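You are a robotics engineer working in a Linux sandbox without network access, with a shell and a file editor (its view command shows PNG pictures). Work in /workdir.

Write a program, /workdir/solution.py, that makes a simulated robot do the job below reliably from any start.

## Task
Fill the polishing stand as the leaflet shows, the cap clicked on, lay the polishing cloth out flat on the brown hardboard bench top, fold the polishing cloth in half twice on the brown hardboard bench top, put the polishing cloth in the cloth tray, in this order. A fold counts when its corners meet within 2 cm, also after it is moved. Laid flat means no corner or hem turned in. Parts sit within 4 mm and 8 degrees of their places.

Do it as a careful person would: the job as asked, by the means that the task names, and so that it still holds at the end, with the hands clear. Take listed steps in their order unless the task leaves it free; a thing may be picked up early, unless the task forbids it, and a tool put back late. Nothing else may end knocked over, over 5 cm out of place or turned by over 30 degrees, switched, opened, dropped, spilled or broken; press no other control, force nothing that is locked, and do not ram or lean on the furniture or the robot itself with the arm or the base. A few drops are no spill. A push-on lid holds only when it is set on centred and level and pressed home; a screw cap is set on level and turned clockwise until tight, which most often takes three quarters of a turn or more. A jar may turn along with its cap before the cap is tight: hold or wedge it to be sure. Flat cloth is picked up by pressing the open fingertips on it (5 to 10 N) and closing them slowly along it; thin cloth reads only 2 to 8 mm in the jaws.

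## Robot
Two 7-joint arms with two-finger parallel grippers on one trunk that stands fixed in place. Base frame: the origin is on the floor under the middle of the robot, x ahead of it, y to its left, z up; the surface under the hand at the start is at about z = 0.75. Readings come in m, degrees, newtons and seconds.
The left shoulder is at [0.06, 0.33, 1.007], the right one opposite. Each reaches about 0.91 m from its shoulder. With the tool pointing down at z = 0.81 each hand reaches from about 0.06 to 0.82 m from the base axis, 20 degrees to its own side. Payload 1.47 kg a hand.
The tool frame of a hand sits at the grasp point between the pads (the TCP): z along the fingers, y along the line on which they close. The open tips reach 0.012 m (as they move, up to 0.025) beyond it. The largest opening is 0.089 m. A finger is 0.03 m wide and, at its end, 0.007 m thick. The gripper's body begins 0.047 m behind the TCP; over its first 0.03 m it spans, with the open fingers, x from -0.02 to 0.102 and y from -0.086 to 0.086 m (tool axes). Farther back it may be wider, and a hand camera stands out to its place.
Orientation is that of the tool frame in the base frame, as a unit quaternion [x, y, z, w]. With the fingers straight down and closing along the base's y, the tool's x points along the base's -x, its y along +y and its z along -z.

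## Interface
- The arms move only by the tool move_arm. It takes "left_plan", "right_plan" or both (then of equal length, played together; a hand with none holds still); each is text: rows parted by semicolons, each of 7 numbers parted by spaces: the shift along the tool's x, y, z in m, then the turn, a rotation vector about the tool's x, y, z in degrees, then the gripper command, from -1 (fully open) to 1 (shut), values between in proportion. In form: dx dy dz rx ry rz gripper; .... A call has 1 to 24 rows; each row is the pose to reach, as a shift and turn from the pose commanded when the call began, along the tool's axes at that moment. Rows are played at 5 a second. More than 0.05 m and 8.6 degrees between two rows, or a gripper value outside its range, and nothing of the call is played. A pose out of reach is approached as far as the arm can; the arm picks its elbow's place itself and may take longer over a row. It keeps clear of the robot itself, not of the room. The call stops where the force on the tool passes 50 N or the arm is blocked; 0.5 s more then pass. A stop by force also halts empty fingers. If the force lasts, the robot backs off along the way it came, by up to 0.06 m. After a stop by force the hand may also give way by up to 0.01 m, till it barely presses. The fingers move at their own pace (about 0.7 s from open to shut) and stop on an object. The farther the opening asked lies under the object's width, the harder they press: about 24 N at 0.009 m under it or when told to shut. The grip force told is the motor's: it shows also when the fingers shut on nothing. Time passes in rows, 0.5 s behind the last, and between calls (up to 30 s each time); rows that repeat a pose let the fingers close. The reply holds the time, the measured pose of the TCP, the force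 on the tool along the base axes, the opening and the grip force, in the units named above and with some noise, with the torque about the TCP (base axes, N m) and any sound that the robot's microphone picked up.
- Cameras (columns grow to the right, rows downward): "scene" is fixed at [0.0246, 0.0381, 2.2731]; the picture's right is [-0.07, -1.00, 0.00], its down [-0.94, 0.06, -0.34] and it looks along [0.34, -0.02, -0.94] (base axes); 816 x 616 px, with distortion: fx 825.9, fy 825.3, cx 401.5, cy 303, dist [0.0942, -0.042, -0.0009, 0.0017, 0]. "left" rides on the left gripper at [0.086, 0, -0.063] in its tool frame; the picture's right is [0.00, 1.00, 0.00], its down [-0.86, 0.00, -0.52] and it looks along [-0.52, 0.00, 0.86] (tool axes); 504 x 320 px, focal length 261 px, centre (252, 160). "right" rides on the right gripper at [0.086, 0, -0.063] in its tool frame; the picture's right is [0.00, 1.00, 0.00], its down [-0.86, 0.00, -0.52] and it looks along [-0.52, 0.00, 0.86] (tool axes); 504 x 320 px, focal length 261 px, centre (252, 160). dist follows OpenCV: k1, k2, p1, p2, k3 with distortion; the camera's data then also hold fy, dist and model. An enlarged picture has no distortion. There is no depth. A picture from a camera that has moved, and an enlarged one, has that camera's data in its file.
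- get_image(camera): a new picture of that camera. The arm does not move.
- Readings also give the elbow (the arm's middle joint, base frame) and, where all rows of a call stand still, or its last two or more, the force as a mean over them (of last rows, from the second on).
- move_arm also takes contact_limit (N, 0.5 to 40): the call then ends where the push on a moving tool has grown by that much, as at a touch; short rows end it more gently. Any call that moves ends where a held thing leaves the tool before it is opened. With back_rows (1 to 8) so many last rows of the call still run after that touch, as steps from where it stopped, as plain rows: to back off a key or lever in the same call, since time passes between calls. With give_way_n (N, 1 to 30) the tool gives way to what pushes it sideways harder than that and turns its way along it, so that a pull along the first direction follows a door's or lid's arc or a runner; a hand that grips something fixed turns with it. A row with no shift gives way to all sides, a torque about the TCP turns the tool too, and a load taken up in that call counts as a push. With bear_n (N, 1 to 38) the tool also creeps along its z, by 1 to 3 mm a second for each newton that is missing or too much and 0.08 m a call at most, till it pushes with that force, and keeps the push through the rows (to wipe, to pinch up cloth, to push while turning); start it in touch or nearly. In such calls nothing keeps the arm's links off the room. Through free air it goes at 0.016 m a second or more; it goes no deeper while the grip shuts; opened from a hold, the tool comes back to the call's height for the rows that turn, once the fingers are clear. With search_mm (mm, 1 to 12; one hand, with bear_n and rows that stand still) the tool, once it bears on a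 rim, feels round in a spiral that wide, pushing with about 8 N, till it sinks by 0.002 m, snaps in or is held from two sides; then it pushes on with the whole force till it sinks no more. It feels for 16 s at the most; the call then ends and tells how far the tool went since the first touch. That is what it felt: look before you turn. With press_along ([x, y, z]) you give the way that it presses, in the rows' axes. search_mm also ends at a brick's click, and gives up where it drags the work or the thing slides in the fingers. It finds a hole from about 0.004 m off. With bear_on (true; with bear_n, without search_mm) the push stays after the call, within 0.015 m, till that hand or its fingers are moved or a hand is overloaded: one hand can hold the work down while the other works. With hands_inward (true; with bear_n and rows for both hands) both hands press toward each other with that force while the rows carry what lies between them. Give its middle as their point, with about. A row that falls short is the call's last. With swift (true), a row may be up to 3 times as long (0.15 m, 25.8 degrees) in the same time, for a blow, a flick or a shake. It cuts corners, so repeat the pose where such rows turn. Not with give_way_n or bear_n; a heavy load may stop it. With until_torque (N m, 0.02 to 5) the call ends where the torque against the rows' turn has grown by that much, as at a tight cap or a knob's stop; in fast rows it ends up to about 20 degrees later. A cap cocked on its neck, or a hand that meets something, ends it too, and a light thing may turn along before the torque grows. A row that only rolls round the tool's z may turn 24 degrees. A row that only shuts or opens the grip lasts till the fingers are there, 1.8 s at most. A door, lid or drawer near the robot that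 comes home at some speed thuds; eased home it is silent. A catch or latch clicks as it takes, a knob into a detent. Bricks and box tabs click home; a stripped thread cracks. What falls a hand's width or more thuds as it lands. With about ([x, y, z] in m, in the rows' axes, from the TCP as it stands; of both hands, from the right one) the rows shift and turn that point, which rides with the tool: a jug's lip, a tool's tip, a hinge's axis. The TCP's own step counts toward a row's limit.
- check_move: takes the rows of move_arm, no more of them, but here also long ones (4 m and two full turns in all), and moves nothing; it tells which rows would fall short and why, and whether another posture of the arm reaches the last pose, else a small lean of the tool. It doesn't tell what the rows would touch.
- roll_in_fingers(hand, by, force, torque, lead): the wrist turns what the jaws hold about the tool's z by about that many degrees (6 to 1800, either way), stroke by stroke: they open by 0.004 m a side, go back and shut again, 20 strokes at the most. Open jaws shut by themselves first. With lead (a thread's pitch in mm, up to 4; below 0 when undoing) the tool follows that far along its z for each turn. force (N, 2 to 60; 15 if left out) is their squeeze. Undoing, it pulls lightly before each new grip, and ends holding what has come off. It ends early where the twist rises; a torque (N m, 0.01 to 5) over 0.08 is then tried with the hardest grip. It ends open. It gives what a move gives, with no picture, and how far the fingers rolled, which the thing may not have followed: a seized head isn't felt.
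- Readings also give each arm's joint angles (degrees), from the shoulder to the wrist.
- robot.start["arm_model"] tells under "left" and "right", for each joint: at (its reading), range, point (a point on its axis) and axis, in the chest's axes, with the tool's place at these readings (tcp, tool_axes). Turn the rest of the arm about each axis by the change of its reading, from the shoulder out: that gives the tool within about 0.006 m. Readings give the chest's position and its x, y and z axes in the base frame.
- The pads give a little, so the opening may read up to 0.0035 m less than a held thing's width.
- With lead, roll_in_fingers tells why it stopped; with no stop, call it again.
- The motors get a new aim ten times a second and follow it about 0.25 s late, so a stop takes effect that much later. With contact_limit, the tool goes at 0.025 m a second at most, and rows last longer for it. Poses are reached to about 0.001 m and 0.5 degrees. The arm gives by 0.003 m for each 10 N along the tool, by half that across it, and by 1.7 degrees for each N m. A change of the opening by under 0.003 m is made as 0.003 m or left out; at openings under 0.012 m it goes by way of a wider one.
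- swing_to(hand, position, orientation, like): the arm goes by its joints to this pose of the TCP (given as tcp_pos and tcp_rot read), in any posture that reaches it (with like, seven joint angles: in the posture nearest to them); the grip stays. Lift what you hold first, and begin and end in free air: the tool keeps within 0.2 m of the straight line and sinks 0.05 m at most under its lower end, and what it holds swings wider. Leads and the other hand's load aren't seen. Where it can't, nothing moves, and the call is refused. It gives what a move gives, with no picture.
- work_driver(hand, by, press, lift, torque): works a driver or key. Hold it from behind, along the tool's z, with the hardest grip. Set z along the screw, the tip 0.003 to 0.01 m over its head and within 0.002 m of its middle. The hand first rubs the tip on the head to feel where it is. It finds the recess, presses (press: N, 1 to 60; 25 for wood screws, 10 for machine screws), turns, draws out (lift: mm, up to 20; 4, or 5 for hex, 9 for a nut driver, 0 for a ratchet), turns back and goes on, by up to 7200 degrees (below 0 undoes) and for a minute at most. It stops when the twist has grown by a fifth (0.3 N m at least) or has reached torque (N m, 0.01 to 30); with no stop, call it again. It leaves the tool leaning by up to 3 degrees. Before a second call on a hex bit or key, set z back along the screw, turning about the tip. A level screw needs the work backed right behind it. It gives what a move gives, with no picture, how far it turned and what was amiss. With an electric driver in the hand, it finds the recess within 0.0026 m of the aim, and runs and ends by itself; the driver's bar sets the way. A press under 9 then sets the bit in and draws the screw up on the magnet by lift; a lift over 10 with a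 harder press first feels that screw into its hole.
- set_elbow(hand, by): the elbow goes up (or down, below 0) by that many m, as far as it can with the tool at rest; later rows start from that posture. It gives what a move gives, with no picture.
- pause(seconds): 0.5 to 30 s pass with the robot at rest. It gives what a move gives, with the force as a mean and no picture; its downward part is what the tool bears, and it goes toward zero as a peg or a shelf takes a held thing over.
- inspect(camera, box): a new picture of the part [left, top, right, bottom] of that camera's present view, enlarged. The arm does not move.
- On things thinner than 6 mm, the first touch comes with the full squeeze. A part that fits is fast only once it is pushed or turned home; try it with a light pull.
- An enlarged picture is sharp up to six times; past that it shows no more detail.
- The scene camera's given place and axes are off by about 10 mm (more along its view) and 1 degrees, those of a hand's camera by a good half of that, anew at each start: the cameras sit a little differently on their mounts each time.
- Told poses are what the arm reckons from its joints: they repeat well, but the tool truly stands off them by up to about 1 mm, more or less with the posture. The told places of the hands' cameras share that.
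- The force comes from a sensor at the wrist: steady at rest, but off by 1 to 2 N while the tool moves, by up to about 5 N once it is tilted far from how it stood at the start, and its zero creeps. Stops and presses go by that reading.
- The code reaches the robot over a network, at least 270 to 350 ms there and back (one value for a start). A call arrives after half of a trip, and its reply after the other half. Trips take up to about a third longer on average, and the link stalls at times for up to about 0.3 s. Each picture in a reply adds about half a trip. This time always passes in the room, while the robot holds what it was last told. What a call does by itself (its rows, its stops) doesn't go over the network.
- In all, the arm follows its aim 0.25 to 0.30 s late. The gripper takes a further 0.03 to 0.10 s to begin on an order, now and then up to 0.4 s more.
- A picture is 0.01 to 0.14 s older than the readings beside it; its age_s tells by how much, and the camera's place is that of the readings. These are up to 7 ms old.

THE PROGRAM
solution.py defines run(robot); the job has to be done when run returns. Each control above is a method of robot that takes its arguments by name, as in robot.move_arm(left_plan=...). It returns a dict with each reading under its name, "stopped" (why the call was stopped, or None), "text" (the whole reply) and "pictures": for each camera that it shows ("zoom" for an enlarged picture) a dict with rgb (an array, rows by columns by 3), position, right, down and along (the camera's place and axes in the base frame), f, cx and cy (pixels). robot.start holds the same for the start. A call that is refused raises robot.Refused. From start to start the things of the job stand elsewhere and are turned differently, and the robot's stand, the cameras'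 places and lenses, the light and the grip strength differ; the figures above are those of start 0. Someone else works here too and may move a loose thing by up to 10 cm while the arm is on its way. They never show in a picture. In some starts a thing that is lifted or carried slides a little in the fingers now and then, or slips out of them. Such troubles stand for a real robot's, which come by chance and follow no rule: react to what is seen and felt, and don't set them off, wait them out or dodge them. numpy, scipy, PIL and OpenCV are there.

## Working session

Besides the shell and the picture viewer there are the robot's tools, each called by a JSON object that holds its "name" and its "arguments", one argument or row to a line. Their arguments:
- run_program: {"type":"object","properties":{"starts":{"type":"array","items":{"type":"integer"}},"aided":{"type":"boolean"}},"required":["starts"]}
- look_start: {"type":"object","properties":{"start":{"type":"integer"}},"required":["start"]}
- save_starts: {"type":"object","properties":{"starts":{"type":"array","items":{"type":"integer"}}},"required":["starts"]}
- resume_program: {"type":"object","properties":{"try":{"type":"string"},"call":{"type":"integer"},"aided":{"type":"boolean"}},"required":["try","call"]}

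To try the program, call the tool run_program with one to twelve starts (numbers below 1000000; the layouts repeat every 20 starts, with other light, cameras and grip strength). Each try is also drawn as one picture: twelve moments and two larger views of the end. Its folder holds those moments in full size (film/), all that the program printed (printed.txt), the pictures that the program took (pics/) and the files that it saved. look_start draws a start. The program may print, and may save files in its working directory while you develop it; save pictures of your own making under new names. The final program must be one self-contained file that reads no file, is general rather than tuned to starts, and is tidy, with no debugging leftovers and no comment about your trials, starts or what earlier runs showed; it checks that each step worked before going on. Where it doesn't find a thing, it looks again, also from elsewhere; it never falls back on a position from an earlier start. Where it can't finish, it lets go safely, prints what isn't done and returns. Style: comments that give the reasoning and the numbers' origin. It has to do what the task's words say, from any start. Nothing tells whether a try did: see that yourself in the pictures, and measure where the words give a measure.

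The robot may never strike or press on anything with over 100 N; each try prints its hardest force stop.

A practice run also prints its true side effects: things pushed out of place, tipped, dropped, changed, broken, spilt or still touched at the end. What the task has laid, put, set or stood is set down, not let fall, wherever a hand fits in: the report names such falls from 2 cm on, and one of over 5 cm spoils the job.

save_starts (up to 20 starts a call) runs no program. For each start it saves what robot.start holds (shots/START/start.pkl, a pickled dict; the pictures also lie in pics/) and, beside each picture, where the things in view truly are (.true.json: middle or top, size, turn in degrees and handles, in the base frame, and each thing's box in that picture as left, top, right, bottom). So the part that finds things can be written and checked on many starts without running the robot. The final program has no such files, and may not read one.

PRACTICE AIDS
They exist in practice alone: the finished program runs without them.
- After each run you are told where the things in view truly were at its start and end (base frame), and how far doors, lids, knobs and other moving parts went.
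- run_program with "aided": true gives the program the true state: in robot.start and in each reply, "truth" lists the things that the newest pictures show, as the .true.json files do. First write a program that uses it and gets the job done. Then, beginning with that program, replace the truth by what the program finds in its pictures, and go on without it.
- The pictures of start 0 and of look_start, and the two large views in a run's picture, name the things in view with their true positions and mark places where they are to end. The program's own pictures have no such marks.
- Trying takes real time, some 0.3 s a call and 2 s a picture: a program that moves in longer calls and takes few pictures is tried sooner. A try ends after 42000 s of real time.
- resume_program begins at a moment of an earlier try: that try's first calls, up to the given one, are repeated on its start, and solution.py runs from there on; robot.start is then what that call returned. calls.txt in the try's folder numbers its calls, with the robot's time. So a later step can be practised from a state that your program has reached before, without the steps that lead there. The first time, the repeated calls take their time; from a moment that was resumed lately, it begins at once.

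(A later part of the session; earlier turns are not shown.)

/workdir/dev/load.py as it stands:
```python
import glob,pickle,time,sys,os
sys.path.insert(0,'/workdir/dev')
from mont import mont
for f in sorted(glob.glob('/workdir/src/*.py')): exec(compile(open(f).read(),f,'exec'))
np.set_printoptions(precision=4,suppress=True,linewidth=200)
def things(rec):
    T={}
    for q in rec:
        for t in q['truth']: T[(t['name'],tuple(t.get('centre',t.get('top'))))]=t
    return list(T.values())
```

```bash
cd /workdir && cat src/50_outline.py src/76_stow.py src/90_run.py; cat exp/lib3.py exp/lib4.py exp/r4.py dev/state.py
```

```text
# ----------------------------------------------------------------------------
# The cloth as the cameras see it
# ----------------------------------------------------------------------------

SIDE = 0.312            # of the square cloth's outline when it lies flat, m
THICKNESS = 0.002


class Corner:
    """A pointed place of the outline.

    `before` and `after` are the directions of the two edges away from it, going
    anticlockwise; `flaw` tells how unlike a true corner of the cloth it is, and
    `way` how far round the outline it lies.
    """

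    def __init__(self, xy, before, after, flaw, way):
        self.xy, self.before, self.after, self.flaw, self.way = xy, before, after, flaw, way
        self.inward = unit(before + after)


class Outline:
    """The cloth's footprint: what all views agree to be yellow at the bench's level."""

    def __init__(self, views, chart, z):
        self.chart, self.views = chart, views
        points = chart.points(z + THICKNESS)
        seen = sum(view.sample(view.clear, points) for view in views)
        other = sum(view.sample((1 - view.mask("yellow")) * view.clear, points) for view in views)
        yellow = ((seen > 0.9) & (other < 0.5 * np.maximum(1, seen - 1))).astype(np.uint8)
        yellow = cv2.morphologyEx(yellow, cv2.MORPH_CLOSE, np.ones((3, 3), np.uint8))
        contours, _ = cv2.findContours(yellow, cv2.RETR_EXTERNAL, cv2.CHAIN_APPROX_NONE)
        contour = max(contours, key=cv2.contourArea, default=np.zeros((1, 1, 2), np.int32))
        self.area = cv2.contourArea(contour) * chart.cell ** 2
        self.share = self.area / SIDE ** 2
        self.mask = cv2.drawContours(np.zeros_like(yellow), [contour], -1, 1, -1)
        self.points = chart.place(contour[:, 0])
        if cv2.contourArea(self.points.astype(np.float32), True) < 0:
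            self.points = self.points[::-1]
        self.length = cv2.arcLength(contour, True) * chart.cell
        self.middle = chart.low + np.array(ndimage.center_of_mass(self.mask)) * chart.cell
        self.whole = bool(np.all(seen[cv2.dilate(self.mask, np.ones((5, 5), np.uint8)) > 0] > 0.9))

    @cached_property
    def corners(self):
        """The places where two straight edges meet at about a right angle, anticlockwise."""
        way = np.r_[0, np.cumsum(np.linalg.norm(np.diff(self.points, axis=0), axis=1))]
        points = np.array([np.interp(np.arange(0, way[-1], 0.002), way, axis) for axis in self.points.T]).T
        found = []
        for k in range(len(points)):
            sides = [points[(k + sense * np.arange(3, 19)) % len(points)] for sense in (-1, 1)]
            lines = [np.linalg.svd(side - side.mean(axis=0))[2][0] for side in sides]
            before, after = [line * np.sign(line @ (side[-1] - side[0])) for line, side in zip(lines, sides)]
            angle, xy, flaw = wrap(heading(before) - heading(after)), points[k], 99.0
            if 20 < angle < 140:
                s = np.linalg.solve(np.c_[before, -after], sides[1].mean(axis=0) - sides[0].mean(axis=0))[0]
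                point = sides[0].mean(axis=0) + s * before
                bent = sum(np.std((side - point) @ left_of(line)) for side, line in zip(sides, lines))
                blunt = np.linalg.norm(point - xy)
                xy, flaw = point if blunt < 0.005 else xy, abs(angle - 88) / 25 + bent / 0.002 + blunt / 0.004
            found.append(Corner(xy, before, after, flaw, 0.002 * k))
        least = ndimage.minimum_filter1d([corner.flaw for corner in found], 21, mode="wrap")
        return [corner for corner, best in zip(found, least) if corner.flaw == best < 99]

    @cached_property
    def quad(self):
        """The four corners that span the largest area, anticlockwise."""
        hull = cv2.approxPolyDP(cv2.convexHull((1000 * self.points).astype(np.float32)), 1.5, True)[:, 0] / 1000
        fours = hull[list(itertools.combinations(range(len(hull)), 4))] if len(hull) > 3 else self.box[None]
        a, b = fours[:, 2] - fours[:, 0], fours[:, 3] - fours[:, 1]
        areas = a[:, 0] * b[:, 1] - a[:, 1] * b[:, 0]
        best = np.abs(areas).argmax()
        quad = fours[best][::1 if areas[best] > 0 else -1].astype(float)
        # The picture blunts a corner; where its edges meet is truer.
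        return np.array([next((corner.xy for corner in self.corners if np.linalg.norm(corner.xy - xy) < 0.006), xy)
                         for xy in quad])

    @property
    def sides(self):
        return np.linalg.norm(self.quad - np.roll(self.quad, -1, axis=0), axis=1)

    @property
    def diagonals(self):
        return np.linalg.norm(self.quad[:2] - self.quad[2:], axis=1)

    @property
    def waviness(self):
        """How far the outline strays from the straight lines between its four corners."""
        quad = (1000 * self.quad).astype(np.float32)
        return max(abs(cv2.pointPolygonTest(quad, (float(x), float(y)), True)) for x, y in 1000 * self.points[::3]) / 1000

    @cached_property
    def box(self):
        """The corners of the least rectangle round the outline."""
        return cv2.boxPoints(cv2.minAreaRect((1000 * self.points).astype(np.float32))).astype(float) / 1000

    def axes(self, near):
        """Middle of that rectangle, its axis nearest to a direction, and its size along and across that."""
        u, v = sorted((self.box[1] - self.box[0], self.box[2] - self.box[1]), key=lambda e: -abs(unit(e) @ near))
        return self.box.mean(axis=0), unit(u) * np.sign(u @ near), np.linalg.norm(u), np.linalg.norm(v)

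    def depth(self, xy):
        """How far inside the outline a place lies; below zero outside."""
        return cv2.pointPolygonTest((1000 * self.points).astype(np.float32), (1000.0 * xy[0], 1000.0 * xy[1]), True) / 1000

    def gap(self, toward):
        """How far the cloth stays from the box's corner in a direction; 0 if it has a sharp corner there."""
        middle = self.box.mean(axis=0)
        apex = max(self.box, key=lambda xy: unit(xy - middle) @ direction(toward))
        tip = max(self.points, key=lambda xy: xy @ direction(toward))
        sharp = any(corner.flaw < 2.0 and np.linalg.norm(corner.xy - tip) < 0.007 for corner in self.corners)
        gap = -self.depth(apex)
        # The picture's blur and a slight curl blunt a corner by up to 8 mm.
        return 0.0 if sharp or gap < 0.008 else gap

    def is_flat(self, slack):
        """A corner turned in by as little as 15 mm bends the outline by 20; a fold takes area and length."""
        return (self.whole and self.share > 0.965 and self.waviness < slack
                and np.abs(self.sides - SIDE).max() < slack + 0.003
                and np.abs(self.diagonals - math.sqrt(2) * SIDE).max() < slack + 0.005)

    def is_folded(self, times):
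        """Whether the outline is the half or the quarter of the square that folds with meeting corners give."""
        short, long = sorted(self.axes(X)[2:])
        return (self.whole and abs(self.share * 2 ** times - 1.03) < 0.09
                and short < 0.172 and long < (0.335 if times == 1 else 0.178))

    def extent(self, origin, toward):
        """How far the cloth reaches from a point on it, measured over a finger's width."""
        offsets = self.points - origin
        return (offsets[np.abs(offsets @ left_of(toward)) < 0.015] @ toward).max(initial=0.0)

    def differs(self, view, xy, z):
        """The shares of the cloth and of the bare bench round a place that a new view shows otherwise."""
        offsets = np.stack(np.mgrid[-0.06:0.061:0.003, -0.06:0.061:0.003], -1)
        points = np.dstack([xy + offsets, np.full(offsets.shape[:2], z + THICKNESS)])
        was, now = self.chart.lookup(self.mask, points[..., :2]) > 0.5, view.sample(view.mask("yellow"), points) > 0.5
        seen = view.sees(points)
        return (seen & was & ~now).sum() / max(seen.sum(), 1), (seen & ~was & now).sum() / max(seen.sum(), 1)
# ----------------------------------------------------------------------------
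# Putting the cloth in the tray
# ----------------------------------------------------------------------------

SCOOP_LEAN = 25         # degrees: one finger goes under the crease, the other comes down on top
SCOOP_OPENING = 0.05
ALL_LAYERS = 0.0045     # four layers read 6 mm and more


class Stower:
    """Takes the folded cloth by its last crease, which holds all layers, and tows it over the tray's wall."""

    def __init__(self, place):
        self.place, self.hands, self.rig, self.z = place, place.hands, place.rig, place.z
        self.arm = place.right

    def pose(self, xy, yaw, height, lean, spin, opening):
        """The tool's pose with the inner edge of its lower fingertip at a place, and the wrist toward `yaw`."""
        R = turn(at(direction(yaw + 90), 0), lean) @ tool(yaw + spin)
        lower = R[:, 1] * np.sign(R[:2, 1] @ direction(yaw))
        tip = at(xy, self.z + height + 0.007 * math.sin(math.radians(lean)))
        return tip - lower * opening / 2 - tip_reach(opening) * R[:, 2], R

    def trail(self, start, yaw):
        """Places, headings, heights and leans for fingertips that tow the cloth into the tray, as a car tows a trailer."""
        tray = self.place.tray.T
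        centre = tray[:2, 3]
        axis = max((direction(heading(tray[:, 0]) + 90 * k) for k in range(4)), key=lambda axis: axis @ (centre - start))
        goal = centre + 0.062 * axis
        gate = centre - min(0.16, 0.7 * (centre - start) @ axis) * axis
        share = np.linspace(0, 1, 200)[:, None]
        handles = [start, start + 0.05 * direction(yaw), gate, gate, goal]
        path = sum(math.comb(4, k) * share ** k * (1 - share) ** (4 - k) * handle for k, handle in enumerate(handles))
        axle, way, gone = start - 0.11 * direction(yaw), [], 0.0
        for before, xy in zip(path, path[1:]):
            axle, gone = xy + 0.11 * unit(axle - xy), gone + np.linalg.norm(xy - before)
            left = np.linalg.norm(goal - xy)
            # The hand straightens up at the end, or its links would come down on the far wall.
            way.append((xy, heading(xy - axle), min(0.075, 0.004 + 1.2 * gone, TRAY_FLOOR + 0.006 + 0.6 * left),
                        min(SCOOP_LEAN, 10 + 200 * left)))
        return way[3::8] + way[-1:]

    def stow(self, outline, crease):
        """One attempt; False if it has left the cloth where it was.

        `crease` is about the direction from the cloth's middle to its last crease.
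        """
        rig, arm, hands = self.rig, self.arm, self.hands
        middle, out, _, _ = outline.axes(crease)
        edge = middle + out * outline.extent(middle, out)
        before, under = edge + 0.008 * out, edge - 0.012 * out
        way = self.trail(under, heading(out))
        spin = min((90, -90), key=lambda spin: max(abs(wrap(yaw + spin - arm.azimuth(xy))) for xy, yaw, *_ in way))

        def pose(xy, height, opening=SCOOP_OPENING):
            return *self.pose(xy, heading(out), height, SCOOP_LEAN, spin, opening), opening

        rig.park(self.place.left)
        rig.travel({arm: pose(before, 0.06)}, self.z + CROSSING, ROW_STEP)
        if not self.place.in_place(outline, {arm: edge}):
            return False
        rig.go(arm, *pose(before, 0.008), step=0.01)
        rig.go(arm, *pose(before, -0.004), step=0.002, contact_limit=2)
        height = arm.p[2] - pose(before, 0)[0][2] + 0.0006
        rig.follow({arm: [pose(before, height), pose(under, height)]}, 0.008, onward=True)
        rig.follow({arm: [pose(under, height, opening) for opening in np.linspace(SCOOP_OPENING, 0.01, 7)[1:]]
                    + [(*pose(under, height, 0.008)[:2], 0.0)] * 2}, onward=True)
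        log("  scoop h %.1f w %.1f" % (1000 * height, 1000 * arm.width))  #D
        held = arm.width > ALL_LAYERS
        if held:
            stop = rig.follow({arm: [(*self.pose(*point, spin, 0.006), 0.0) for point in way]}, 0.012, onward=True)
            log("  trailed", stop, arm.width)  #D
        hands.shift({arm: [(at(0.008 * direction(heading(-arm.R[:, 2])), 0), 0.022)] * 2}, 0.005)
        hands.withdraw([arm])
        return held
# ----------------------------------------------------------------------------
# The job
# ----------------------------------------------------------------------------


def fold_twice(place, folder, outline):
    """Fold the flat cloth twice; returns its outline then, or None if it has to be laid out anew."""
    for times, fold in ((1, FIRST), (2, SECOND)):
        for _ in range(4):
            folder.fold(outline, fold)
            outline = place.look()
            # A pinch that has missed leaves the cloth as it was.
            if not (outline.is_flat(0.011) if times == 1 else outline.is_folded(1)):
                break
        if not outline.is_folded(times):
            return None
    return outline


def put_away(place, crease):
    """Put the folded cloth in the tray; False if it has come unfolded or lies on the wall."""
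    for _ in range(4):
        place.look_at_tray()
        outline = place.look()
        if not outline.is_folded(2):
            break
        if Stower(place).stow(outline, crease):
            outline = place.look_at_tray()
            return outline.is_folded(2) and place.beyond_tray(outline.points).max() < 0.006
    return False


def do_cloth(place, steps):
    """Lay out, fold and put away; whatever goes wrong on the way, it is begun again from the flat cloth."""
    spreader, folder = Spreader(place), Folder(place)
    for _ in range(4):
        steps[:] = ["laying the cloth flat", "folding it", "putting it in the tray"]
        outline = spreader.flatten()
        del steps[0]
        if fold_twice(place, folder, outline):
            del steps[0]
            if put_away(place, folder.crease):
                del steps[0]
                return
    raise Trouble("the cloth does not stay folded")


def clear_hands(rig):
    """Set down whatever a hand still holds, and take both up out of the way."""
    for arm in rig.arms:
        if arm.grip < 0.002 < arm.width:
            rig.go(arm, at(arm.p, BENCH_HEIGHT), step=0.005, contact_limit=3)
            rig.set_grip(arm, min(arm.width + 0.02, OPEN), 2)
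        rig.go(arm, arm.drawn_in(at(arm.p, max(arm.p[2], BENCH_HEIGHT + 0.2)), arm.R), step=0.02)
    for arm in rig.arms:
        rig.park(arm)


def run(robot):
    rig, bench = Rig(robot), Bench()
    steps = ["filling the stand", "laying the cloth flat", "folding it", "putting it in the tray"]
    try:
        rig.swing(rig.right, at(rig.right.shoulder + [0.29, -0.02], 1.1), tool(0))
        kit = Kit(rig, bench)
        kit.begin()
        Filler(kit).fill()
        kit.cloth = np.zeros((0, 3))
        place = Workplace(rig, bench, kit.stand, kit.obstacles(None))
        del steps[0]
        place.begin()
        do_cloth(place, steps)
    except (Trouble, robot.Refused) as trouble:
        print("Stopped because %s. Not done: %s." % (trouble, ", ".join(steps)))
    clear_hands(rig)
def clear_parts(rig,kit):
    """experiment only: move the parts near the cloth to the far left"""
    L=rig.left; z=kit.z; s=kit.stand.T[:2,3]; b=s+[0.065,-0.335]; filler=Filler(kit)
    P=sorted([t for t in kit.loose if t.T[1,3]-b[1]<0.27],key=lambda t:-t.shape.height)
    for t in P:
        g=filler.plain_grasp(t) if kit.stands(t) else filler.righting_grasp(t)
        if g is None: continue
        p,R=split(t.T@g.pose); opening=g.opening
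        free=[b+[x,y] for y in np.arange(0.58,0.3,-0.02) for x in np.arange(-0.1,-0.31,-0.02)]
        free=[q for q in free if min(np.linalg.norm(q-o.T[:2,3]) for o in kit.loose)>0.075 and np.linalg.norm(kit.stand.cloud[:,:2]-q,axis=1).min()>0.06 and np.linalg.norm(q-L.shoulder)>0.27]
        q=free[0] if free else b+[0.15,0.6]
        rig.travel({L:(p+0.06*UP,R,opening)},z+0.15,0.048); rig.go(L,p,step=0.01); rig.set_grip(L,0)
        d=at(q-t.T[:2,3],0); R2=R if L.reaches(p+d,R) else tool(0)
        rig.travel({L:(p+d+0.04*UP,R2,None)},z+0.17,0.048); rig.go(L,p+d+0.002*UP,step=0.008); rig.set_grip(L,t.shape.width+0.012)
        rig.go(L,at(L.p,z+0.16),step=0.03); t.T=frame(d)@t.T
    log('cleared',len(P),rig.reply['clock'])
class Watch:
    n=0; tag='heap'; C=None; open=0
def true_cloth():
    c=[t for q in REC[-2:] for t in q['truth'] if t['name']=='polishing cloth']
    return c[0] if c else None
def watch(s,o):
    REC[-1]['tag']=Watch.tag; REC[-1]['site']=s.site; REC[-1]['z']=s.z; Watch.n+=1; c=true_cloth()
    ch=Chart(o.middle-0.23,o.middle+0.23,0.001); v=o.views[-1]; pts=ch.points(s.z+0.002)
    im=v.sample(v.rgb,pts)[...,::-1].copy()
    cv2.polylines(im,[ch.pixel(o.points).round().astype(np.int32)],True,(255,0,0),1)
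    F=lambda a:' '.join('%.0f'%(1000*x) for x in a)
    if o.share>0.05:
        for k in o.corners: cv2.circle(im,tuple(ch.pixel(k.xy).astype(int).tolist()),7,(0,0,255),2 if k.flaw<1.6 else 1)
        log('LOOK',Watch.tag,'t=%.0f n=%d r=%.0f'%(s.rig.reply['clock'],s.rig.robot.n,(time.time()-T0)/60),'area %.3f'%(o.area/SIDE**2),'sides',F(o.sides),'diag',F(o.diagonals),'box',F(o.axes(X)[2:]),'wav',F([o.waviness]),'whole',o.whole,'flat',o.is_flat(0.007),'flaws',*['%.1f'%k.flaw for k in o.corners if k.flaw<3])
    if c:
        C=np.array(c['own_corners']); Watch.C=C; D=lambda i,j:np.linalg.norm(C[i]-C[j]); Watch.open=c['lies_open']
        for q in C: cv2.circle(im,tuple(ch.pixel(q).astype(int).tolist()),3,(0,160,0),-1)
        log('  TRUE open',c['lies_open'],'top %.0f'%(1000*c['top_z']-750),'sides',F([D(i,(i+1)%4) for i in range(4)]),'diag',F([D(0,2),D(1,3)]),'at',((C-at(o.middle,0.75))*1000).round().astype(int).tolist())
    cv2.imwrite('top_%02d_%s.png'%(Watch.n,Watch.tag),im[::-1,::-1]); dump('rec',REC); Watch.tag='again'
    return o
T0=time.time()
_look=Workplace.look; _lat=Workplace.look_at_tray
Workplace.look=lambda s,*a:watch(s,_look(s,*a))
def watched_tray(s):
    o=_lat(s)
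    if Watch.tag=='stow': watch(s,o); log('  beyond tray %.1f'%(1000*s.beyond_tray(o.points).max()))
    return o
Workplace.look_at_tray=watched_tray
def tagged(cls,name):
    f=getattr(cls,name)
    def g(s,*a,**k):
        Watch.tag=name; return f(s,*a,**k)
    setattr(cls,name,g)
for _c,_n in((Spreader,'spread'),(Spreader,'gather'),(Spreader,'pull'),(Spreader,'comb'),(Workplace,'recentre'),(Folder,'fold'),(Stower,'stow')): tagged(_c,_n)
SHOTS=[]
def snap(rig,arm,tag):
    im=rig.robot.inspect(camera=arm.name,box=[152,160,352,315])['pictures']['zoom']['rgb']
    cv2.imwrite('z_%02d_%02d_%s.png'%(Watch.n,len(SHOTS),tag),cv2.resize(np.ascontiguousarray(im[...,::-1]),(360,279),interpolation=cv2.INTER_AREA)); SHOTS.append(tag)
def cloth_only(rig):
    rig.swing(rig.right,np.array([0.35,-0.35,1.10]),tool(0,0))
    bench=Bench(); kit=Kit(rig,bench); kit.begin(); clear_parts(rig,kit)
    c=Workplace(rig,bench,kit.stand,np.concatenate([kit.stand.cloud,moved(kit.stand.T@frame(at(RING,0.02)),BOTTLE.cloud),bench.leaflet]))
    c.begin(); return c
def resumed(robot,key):
    """experiment only: the cloth's worker as it was in an earlier try"""
    resume_start(robot)
    if 'chest position' not in robot.start: robot.start['chest position']=[0,0,1.007]
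    s=pickle.load(open('/workdir/dev/state/%s.pkl'%key,'rb')); robot=record(robot); rig=Rig(robot)
    for a in rig.arms: a.mount=s['mount'][a.name]; a.bench=s['col'][a.name]; a.grip=a.width
    bench=Bench(); vars(bench).update(s['bench']); stand=Thing(STAND,s['stand'])
    c=Workplace(rig,bench,stand,np.concatenate([stand.cloud,moved(stand.T@frame(at(RING,0.02)),BOTTLE.cloud),bench.leaflet]))
    global find_fixture
    keep=find_fixture; find_fixture=lambda *a:(s['tray'],1.0); c.find_tray([]); find_fixture=keep; c.site=s['site']
    return c
def zoom(rig,arm,point,tag,size=0.05):
    """enlarged picture round a place, and the true corners"""
    place=arm.p+arm.R@CAMERA_PLACE; q=(np.asarray(point)-place)@(arm.R@CAMERA_AXES); u,v=261*q[:2]/q[2]+[252,160]; h=max(30,261*size/q[2])
    u,v=np.clip(u,h,503-h),np.clip(v,min(h,159),319-min(h,159))
    r=rig.robot.inspect(camera=arm.name,box=[int(u-h),max(0,int(v-0.75*h)),int(u+h),min(319,int(v+0.75*h))])
    cv2.imwrite('z_%02d_%s.png'%(len(SHOTS),tag),cv2.resize(np.ascontiguousarray(r['pictures']['zoom']['rgb'][...,::-1]),(440,330),interpolation=cv2.INTER_AREA)); SHOTS.append(tag)
    t=truth(r,'polishing cloth')
    if t: log('   T',tag,((np.array(t[0]['own_corners'])-[0,0,0.75])*1000).round().astype(int).tolist(),'top',t[0]['top_z'])
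def corners_now(rig,tag,arm=None):
    r=rig.robot.inspect(camera='scene',box=[250,100,560,400]) if arm is None else rig.robot.get_image(camera=arm.name)
    t=truth(r,'polishing cloth')
    if t: log('   T',tag,((np.array(t[0]['own_corners'])-[0,0,0.75])*1000).round().astype(int).tolist(),'top',t[0]['top_z'])
    return np.array(t[0]['own_corners']) if t else None
def run(robot):
    import traceback
    t0=time.time()
    try:
        c=resumed(robot,'011_4'); rig=c.rig; L,R=rig.arms; h=c.hands; z=c.z
        o=c.look(); m=o.box.mean(axis=0); edge=next(x for x in np.arange(0.15,0.6,0.002) if c.bench.margin([x,m[1]])>0.001)
        log('edge',edge,'middle',m,'site',c.site,'tray',c.tray.T[:2,3])
        spin=wrap(heading(o.box[1]-o.box[0]),90)
        s0=Stance(m,0,45+spin,0.12,(45+spin,45+spin))
        log('allows',h.allows(h.approach(s0)+[s0]))
        h.glide(h.approach(s0),0.04,0.0); h.land(dict(zip(rig.arms,s0.spots)),3)
        def slide(S,step=0.012):
            ways=[h.poses(s) for s in S]
            stop=rig.follow({a:[(at(w[a][0],a.p[2]),w[a][1],None) for w in ways] for a in rig.arms},step,onward=True,bear_n=3)
            log('slid',stop,L.force,R.force,L.tip[2]-z,R.tip[2]-z,rig.reply['clock'])
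        y=c.site[1]
        s1=s0.but(middle=np.array([edge+0.18,y])); s2=s1.but(angle=-45,yaws=np.array([-45,-45.])); s3=s2.but(middle=np.array([edge+0.156-0.045,y]))
        slide([s1]); corners_now(rig,'near',R)
        slide(blended([s1,s2],8)); corners_now(rig,'turned',R)
        slide([s3]); C=corners_now(rig,'over',R)
        r=rig.robot.inspect(camera='scene',box=[330,330,560,500]); cv2.imwrite('z_0_over.png',np.ascontiguousarray(r['pictures']['zoom']['rgb'][...,::-1]))
        slide([s2.but(middle=np.array([edge+0.19,y]))],0.008); corners_now(rig,'back',R)
        h.withdraw(rig.arms); Watch.tag='comb'; o=c.look()
        zoom(rig,R,at(Watch.C[1],z),'ear',0.07)
    except Exception:
        log(traceback.format_exc())
    log('wall',time.time()-t0)
"""state.py run starts...: what a resumed cloth experiment needs, from that run's records"""
exec(open('/workdir/dev/load.py').read())
log=lambda *a:None
run=sys.argv[1]
for n in sys.argv[2:]:
    d='/workdir/runs/%s_start%s/'%(run,n); rec=pickle.load(open(d+'rec.pkl','rb')); txt=open(d+'log.txt').read().split('\n')
    nums=lambda l:[float(x) for x in re.findall(r'-?\d+\.\d*(?:e-?\d+)?',l)]
    last=lambda k:nums([l for l in txt if l.startswith(k)][-1])
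    st=last('stand'); tr=last('tray ['); z=last('calibrate')[6]
    arm=lambda a:[q for q in rec if q['arm']==a]
    mount={a:arm(a)[-1]['mount'] for a in('left','right')}; col={a:arm(a)[-1]['bench'] for a in('left','right')}
    V=lambda a,k:[View(q['pic'],mount[a],q['w'],col[a]) for q in arm(a)[:k]]
    b=Bench(); b.z=z; stand=Thing(STAND,frame(st[:3],turn(UP,st[3]))); L=V('left',10); b.add(L); b.find_leaflet(L,stand); b.add(V('right',6))
    clocks={int(l.split()[0]):float(l.split()[1]) for l in open(d+'calls.txt') if l[0].isdigit()}
    pickle.dump(dict(mount=mount,col=col,z=z,stand=stand.T,tray=frame(at(tr[:2],z),turn(UP,tr[2])),site=np.array(last('site')[:2]),bench={k:v for k,v in vars(b).items() if k!='chart'},clocks=clocks),open('/workdir/dev/state/%s_%s.pkl'%(run,n),'wb'))
```

```bash
cd /workdir && python3 dev/state.py 018 2 && ls dev/state && tail -n 60 runs/018_start2/log.txt | cut -c1-220; cat exp/w1.py; cat dev/debug.py
```

```text
011_0.pkl
011_1.pkl
011_13.pkl
011_15.pkl
011_18.pkl
011_2.pkl
011_4.pkl
011_6.pkl
011_7.pkl
011_8.pkl
011_9.pkl
018_2.pkl
   differs 0.02 0.00
   landed l h 3.0 F 11 r h 2.0 F 12
   pinch l w 14.8 r w 13.1
   lifted 0.0148 0.0128
   taut at 117 pull 4.7 w 14.8 12.8
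   laid None 0.0148 0.0128
LOOK fold t=1301 n=561 r=108 area 0.349 sides 151 203 189 168 diag 282 216 box 217 219 wav 43 whole True flat False flaws 2.7 2.6 0.8 1.0 1.5
  TRUE open 0.35 top 42 sides 151 86 192 37 diag 188 138 at [[85, 87, 3], [32, -54, 1], [105, -100, 1], [48, 83, 3]]
LOOK again t=1304 n=564 r=108 area 0.350 sides 151 205 189 167 diag 282 215 box 217 220 wav 45 whole True flat False flaws 2.8 1.0 0.9 1.7
  TRUE open 0.35 top 42 sides 151 86 192 37 diag 188 138 at [[84, 87, 3], [31, -54, 1], [104, -100, 1], [47, 83, 3]]
  spread cost 6.6 sense 1 angle 32 [36.5583  9.8039] (45.0, -45.0) [0. 0.] [0.3606 0.1016] [ 0.4582 -0.0525]
   differs 0.01 0.08
   landed l h 2.4 F 9 r h 4.2 F 6
   pinch l w 0.0 r w 9.5
   landed l h 1.9 F 7
   pinch l w 4.0
   taut at 172 pull 10.9 w 3.2 7.2
   laid None 0.0032 0.0072
LOOK spread t=1359 n=583 r=119 area 0.312 sides 126 197 197 154 diag 271 196 box 177 238 wav 29 whole True flat False flaws 2.8 0.8 2.5 2.7
  TRUE open 0.31 top 40 sides 157 44 215 59 diag 199 172 at [[107, 26, 5], [24, -107, 1], [12, -149, 1], [60, 61, 3]]
  spread cost 6.4 sense 1 angle 21 [82.9774 12.6021] (45.0, -45.0) [0. 0.] [0.2714 0.0757] [ 0.319 -0.051]
   differs 0.02 0.01
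   landed l h 2.4 F 8 r h 3.7 F 7
   pinch l w 4.3 r w 0.0
   landed r h 3.1 F 6
   pinch r w 4.9
   taut at 122 pull 13.0 w 4.3 2.9
   laid None 0.0043 0.0029
Traceback (most recent call last):
  File "solution.py", line 2916, in run
    cloth_job(place,VAR[n])
    ~~~~~~~~~^^^^^^^^^^^^^^
  File "solution.py", line 2876, in cloth_job
    o=sp.flatten()
  File "solution.py", line 2207, in flatten
    if lifts % 6 and self.spread(outline):
                     ~~~~~~~~~~~^^^^^^^^^
  File "solution.py", line 2793, in g
    Watch.tag=name; return f(s,*a,**k)
                           ~^^^^^^^^^^
  File "solution.py", line 2286, in spread
    self.release_corners({arm: unit(arm.R[:2, 1] * np.sign(arm.R[:2, 1] @ (side * Y - sense * X)))
    ~~~~~~~~~~~~~~~~~~~~^^^^^^^^^^^^^^^^^^^^^^^^^^^^^^^^^^^^^^^^^^^^^^^^^^^^^^^^^^^^^^^^^^^^^^^^^^
  File "solution.py", line 2328, in release_corners
    hands.withdraw(list(outward))
    ~~~~~~~~~~~~~~^^^^^^^^^^^^^^^
  File "solution.py", line 1977, in withdraw
    self.rig.follow(paths, 0.02, onward=True)
    ~~~~~~~~~~~~~~~^^^^^^^^^^^^^^^^^^^^^^^^^^
  File "solution.py", line 365, in follow
    stop, done = self.play(plans, **options)
                 ~~~~~~~~~^^^^^^^^^^^^^^^^^^
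  File "solution.py", line 2839, in timed_play
    if time.time()-T0>60*Limit.minutes: raise Late()
                                        ^^^^^^^^^^^^
<run_path>.Late

end 1419.7 cpu 67 real 132
class Late(Exception): pass
class Limit: minutes=60
_play=Rig.play
def timed_play(s,*a,**k):
    if time.time()-T0>60*Limit.minutes: raise Late()
    return _play(s,*a,**k)
Rig.play=timed_play
def true_parts(tag):
    seen={}
    for q in REC[-10:]:
        for t in q['truth']:
            if any(w in t['name'] for w in('bar','wheel','bottle','cap')): seen[t['name']]=t
    log('  TRUTH',tag,[{k:v for k,v in t.items() if k not in('box','size')} for t in seen.values()])
def sabotage(kind,share):
    """drop one part on its way"""
    low=Filler.low_way; left=[1]
    def low_way(s,thing,hold,p,R):
        rows=low(s,thing,hold,p,R)
        if left and kind in thing.shape.name:
            left.pop(); k=max(2,int(share*len(rows))); log('  SABOTAGE',thing.shape.name,k,len(rows),rows[k-1][0])
            rows=rows[:k]+[(a,b,thing.shape.width+0.012) for a,b,_ in rows[k:k+3]]
        return rows
    Filler.low_way=low_way
def topple(rig,kit,name):
    t=next(t for t in kit.loose if name in t.shape.name); L=rig.left; pts=kit.obstacles(None,t); xy=t.T[:2,3]
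    def free(a):
        line=np.linspace(xy-0.04*direction(a),xy+0.11*direction(a),12)
        return min(spatial.cKDTree(pts[:,:2]).query(line)[0].min(),kit.bench.margin(line))
    a=max(range(0,360,15),key=free); d=direction(a); R=tool(L.azimuth(xy)+wrap(a-L.azimuth(xy),180)); h=kit.z+t.shape.height*0.85+0.025
    log('  TOPPLE',name,a,free(a))
    rig.travel({L:(at(xy-0.045*d,kit.z+0.16),R,0.0)},kit.z+0.16); rig.go(L,at(xy-0.045*d,h),step=0.01); rig.go(L,at(xy+0.012*d,h),step=0.008); rig.go(L,at(xy,kit.z+0.16),step=0.02)
def square_up(place,o,toward,now,two=False):
    by=wrap(toward-now); site=place.site
    Watch.tag='turn2' if two else 'turn1'; log('  turn by %.0f'%by,two)
    if not(two and place.steer(o,o.middle,[(o.middle+(site-o.middle)*s,by*s) for s in(0.25,0.5,0.75,1)])): place.swivel(o,by)
    return place.look(),True
def cloth_job(place,v):
    sp,fo=Spreader(place),Folder(place)
    if v>=2: FIRST.lays={0:(180,0)}; SECOND.lays={0:(180,0)}
    elif v==1: SECOND.lays={0:(180,90),15:(195,60),30:(210,30),45:(225,0)}
    for attempt in range(3):
        o=sp.flatten()
        fo.fold(o,FIRST); o=place.look()
        if o.is_flat(0.011): fo.fold(o,FIRST); o=place.look()
        if not 0.44<o.share<0.62: continue
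        if v>=2:
            _,u,_,_=o.axes(fo.crease); o,ok=square_up(place,o,-90,heading(u),v==3)
        for k in range(3):
            fo.fold(o,SECOND); o=place.look()
            if o.share<0.44: break
        if o.share>0.34: continue
        crease=o.axes(fo.crease)[1]
        if v>=2:
            o,ok=square_up(place,o,heading(place.tray.T[:2,3]-place.site),heading(crease))
            if ok: crease=unit(place.tray.T[:2,3]-place.site)
        for k in range(3):
            if Stower(place).stow(o,crease):
                place.look_at_tray(); return
            o=place.look()
def run(robot):
    import traceback
    n=start_no(robot); robot=record(robot); rig,bench=Rig(robot),Bench()
    try:
        rig.swing(rig.right,at(rig.right.shoulder+[0.29,-0.02],1.1),tool(0))
        kit=Kit(rig,bench); kit.begin()
        try:
            if n==0: topple(rig,kit,'white bar')
            if n==4: topple(rig,kit,'bottle')
            if n==5:
                c=next(t for t in kit.loose if t.shape is CAP); c.T=c.upended
            if n in SAB: sabotage(*SAB[n])
            _s=Kit.survey
            def survey(s,turned):
                log('SURVEY t=%.0f'%rig.reply['clock']); _s(s,turned); true_parts('survey')
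            Kit.survey=survey
            Filler(kit).fill(); log('FILLED t=%.0f r=%.0f'%(rig.reply['clock'],(time.time()-T0)/60))
        except Exception:
            log(traceback.format_exc()); Limit.minutes=75
            rig.set_grip(rig.left,min(OPEN,rig.left.width+0.02)); rig.go(rig.left,at(rig.left.p,0.95),step=0.02); clear_parts(rig,kit)
        dump('rec',REC); Limit.minutes=130
        kit.cloth=np.zeros((0,3)); place=Workplace(rig,bench,kit.stand,kit.obstacles(None)); place.begin()
        cloth_job(place,VAR[n])
    except Exception:
        log(traceback.format_exc())
    Limit.minutes=999; clear_hands(rig)
    log('end',rig.reply['clock'],'cpu %.0f real %.0f'%(time.process_time(),(time.time()-T0)/60)); dump('rec',REC)
SAB={1:('green',0.8),2:('wheel',0.5),3:('wheel',0.8),6:('cap',0.8),7:('bottle',0.8),10:('blue',0.4)}
VAR={0:2,1:1,2:3,3:1,4:1,5:2,6:3,7:2,8:2,9:3,10:1,11:2}
import pickle, os, time
np.set_printoptions(precision=4, suppress=True, linewidth=200)
def dump(name, obj):
    pickle.dump(obj, open(name + '.pkl', 'wb'))
def truth(reply, name):
    return [t for t in reply.get('truth', []) if t['name'] == name]
def show(arm, tag=''):
    print(tag, arm.name, 'p', arm.p, 'yaw %.1f' % heading(arm.R[:, 0]), 'z', arm.R[:, 2], 'w %.4f' % arm.width, 'F', arm.force, 'q', arm.joints)
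class Timed:
    def __init__(s, robot): s.r=robot; s.start=robot.start; s.Refused=robot.Refused; s.log=[]; s.clock=0
    def __getattr__(s, n):
        f=getattr(s.r,n)
        def g(**k):
            t=time.time(); r=f(**k); c=r.get('clock',s.clock)
            s.log.append((n,round(time.time()-t,1),round(c-s.clock,1))); s.clock=c
            return r
        return g
_log = open('log.txt', 'w')
def log(*a):
    print(*a, file=_log); _log.flush()
def show(arm, tag=''):
    log(tag, arm.name, 'p', arm.p, 'yaw %.1f' % heading(arm.R[:, 0]), 'w %.4f' % arm.width, 'F', arm.force, 'q', arm.joints.round().astype(int))
def resume_start(robot):
    """a resumed program's start lacks the arm model"""
    if 'arm_model' not in robot.start:
        robot.start['arm_model'] = pickle.load(open('/workdir/shots/0/start.pkl', 'rb'))['arm_model']
        if 'left_tcp_pos' not in robot.start:
            robot.start.update(robot.pause(seconds=0.5))
def cloth_truth(robot, tag, camera='scene'):
    r = robot.get_image(camera=camera); c = truth(r, 'polishing cloth')
    if c: log(tag, 'own', c[0]['own_corners'], 'open', c[0]['lies_open'], 'top', c[0]['top_z'], {k:v for k,v in c[0].items() if k not in ('own_corners','lies_open','top_z','name','corners')})
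    return (c[0] if c else None), r

REC=[]
def record(robot):
    """keep every picture with the truth beside it; log stops"""
    look, play = Rig.look, Rig.play
    class Tap:
        def __init__(s): s.start=robot.start; s.Refused=robot.Refused; s.n=0; s.last=None
        def __getattr__(s, name):
            f=getattr(robot,name)
            def g(**k):
                try: r=f(**k)
                except robot.Refused as e:
                    log('   REFUSED',name,e); raise
                s.n+=1; s.last=r
                if r.get('stopped') and 'contact_limit' not in k and 'search_mm' not in k: log('   STOP call',s.n,r['stopped'][:110])
                if 'heard' in r.get('text',''): log('   HEARD call',s.n,r.get('heard'),[l for l in r['text'].split('\n') if 'heard' in l])
                return r
            return g
    tap=Tap()
    def look2(rig, arm):
        v=look(rig,arm); r=tap.last
        REC.append(dict(n=tap.n,arm=arm.name,pic=r['pictures'][arm.name],w=arm.width,truth=r.get('truth',[]),mount=arm.mount.copy(),bench=arm.bench))
        return v
    Rig.look=look2
    return tap

START_NO={(0.444, 0.3534): 0, (0.4466, 0.2643): 1, (0.3981, 0.3147): 2, (0.4156, 0.4625): 3, (0.2696, 0.6718): 4, (0.382, 0.2616): 5, (0.3504, 0.4794): 6, (0.4366, 0.459): 7, (0.3668, 0.4252): 8, (0.4635, 0.4424): 9, (0.4086, 0.2178): 10, (0.3868, 0.2539): 11, (0.4096, 0.4556): 12, (0.3576, 0.2939): 13, (0.3585, 0.293): 14, (0.4745, 0.3374): 15, (0.4254, 0.4139): 16, (0.4508, 0.2736): 17, (0.4539, 0.4523): 18, (0.3817, 0.262): 19}
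KNOWN={9: ([0.0035, -0.0018, 0.0229, -0.0064, 0.0025, -0.0015], [0.0024, 0.0001, 0.0194, -0.0029, 0.0046, 0.0081], [0.5843, 0.4941, 0.7499]), 8: ([0.0027, -0.0024, 0.0037, 0.0023, -0.0011, -0.0001], [0.0043, 0.0018, 0.005, -0.0115, 0.0068, 0.0024], [0.635, 0.5453, 0.7493]), 7: ([-0.0069, 0.0035, -0.004, -0.0045, -0.0096, 0.0035], [-0.0011, -0.0082, -0.0055, 0.008, -0.0088, 0.0033], [0.5349, 0.5437, 0.7496]), 1: ([0.0038, -0.0044, 0.0007, -0.0043, 0.0072, 0.0057], [0.0012, -0.0053, 0.0081, 0.0004, 0.0001, -0.0174], [0.5834, 0.3451, 0.7503]), 0: ([0.0001, 0.004, -0.0035, -0.0121, 0.0007, -0.0014], [-0.0038, 0.0015, 0.0036, 0.0011, -0.0076, 0.0024], [0.5847, 0.3448, 0.7503]), 5: ([-0.0018, -0.0022, 0.0058, 0.0114, 0.0087, 0.0011], [-0.0042, 0.0005, 0.0047, 0.002, 0.0036, 0.0105], [0.5856, 0.3452, 0.7506]), 2: ([0.0001, -0.0001, 0.0092, 0.0046, -0.0127, -0.0071], [0.0027, 0.0049, 0.0024, -0.0055, -0.0057, 0.003], [0.5341, 0.3951, 0.7504]), 11: ([0.0013, -0.001, 0.0083, 0.0016, -0.0007, -0.0066], [0.0041, -0.0022, -0.0041, -0.0076, -0.0023, 0.0016], [0.634, 0.3455, 0.7501]), 4: ([-0.0006, 0.0042, 0.0036, 0.0008, 0.0077, 0.0074], [-0.0035, -0.0016, -0.002, -0.001, -0.0031, 0.0107], [0.6362, 0.394, 0.7498]), 10: ([-0.0005, 0.0011, 0.0034, 0.0008, -0.006, -0.0057], [-0.0009, 0.0022, 0.0077, 0.0023, 0.0063, 0.0046], [0.6351, 0.3458, 0.7503]), 6: ([0.0034, -0.003, -0.0003, 0.0078, 0.011, -0.0148], [-0.0006, -0.0074, 0.0115, -0.0095, -0.0021, -0.0025], [0.6358, 0.5457, 0.7504]), 12: ([0.0015, 0.0035, 0.0174, -0.0057, 0.0011, 0.0021], [-0.0002, -0.001, -0.0016, -0.0039, 0.0112, -0.0158], [0.5848, 0.4443, 0.7506])}
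def start_no(robot):
    p=np.array(robot.start['left_tcp_pos'][:2]); return min(START_NO.items(),key=lambda e:np.linalg.norm(p-e[0]))[1]
```

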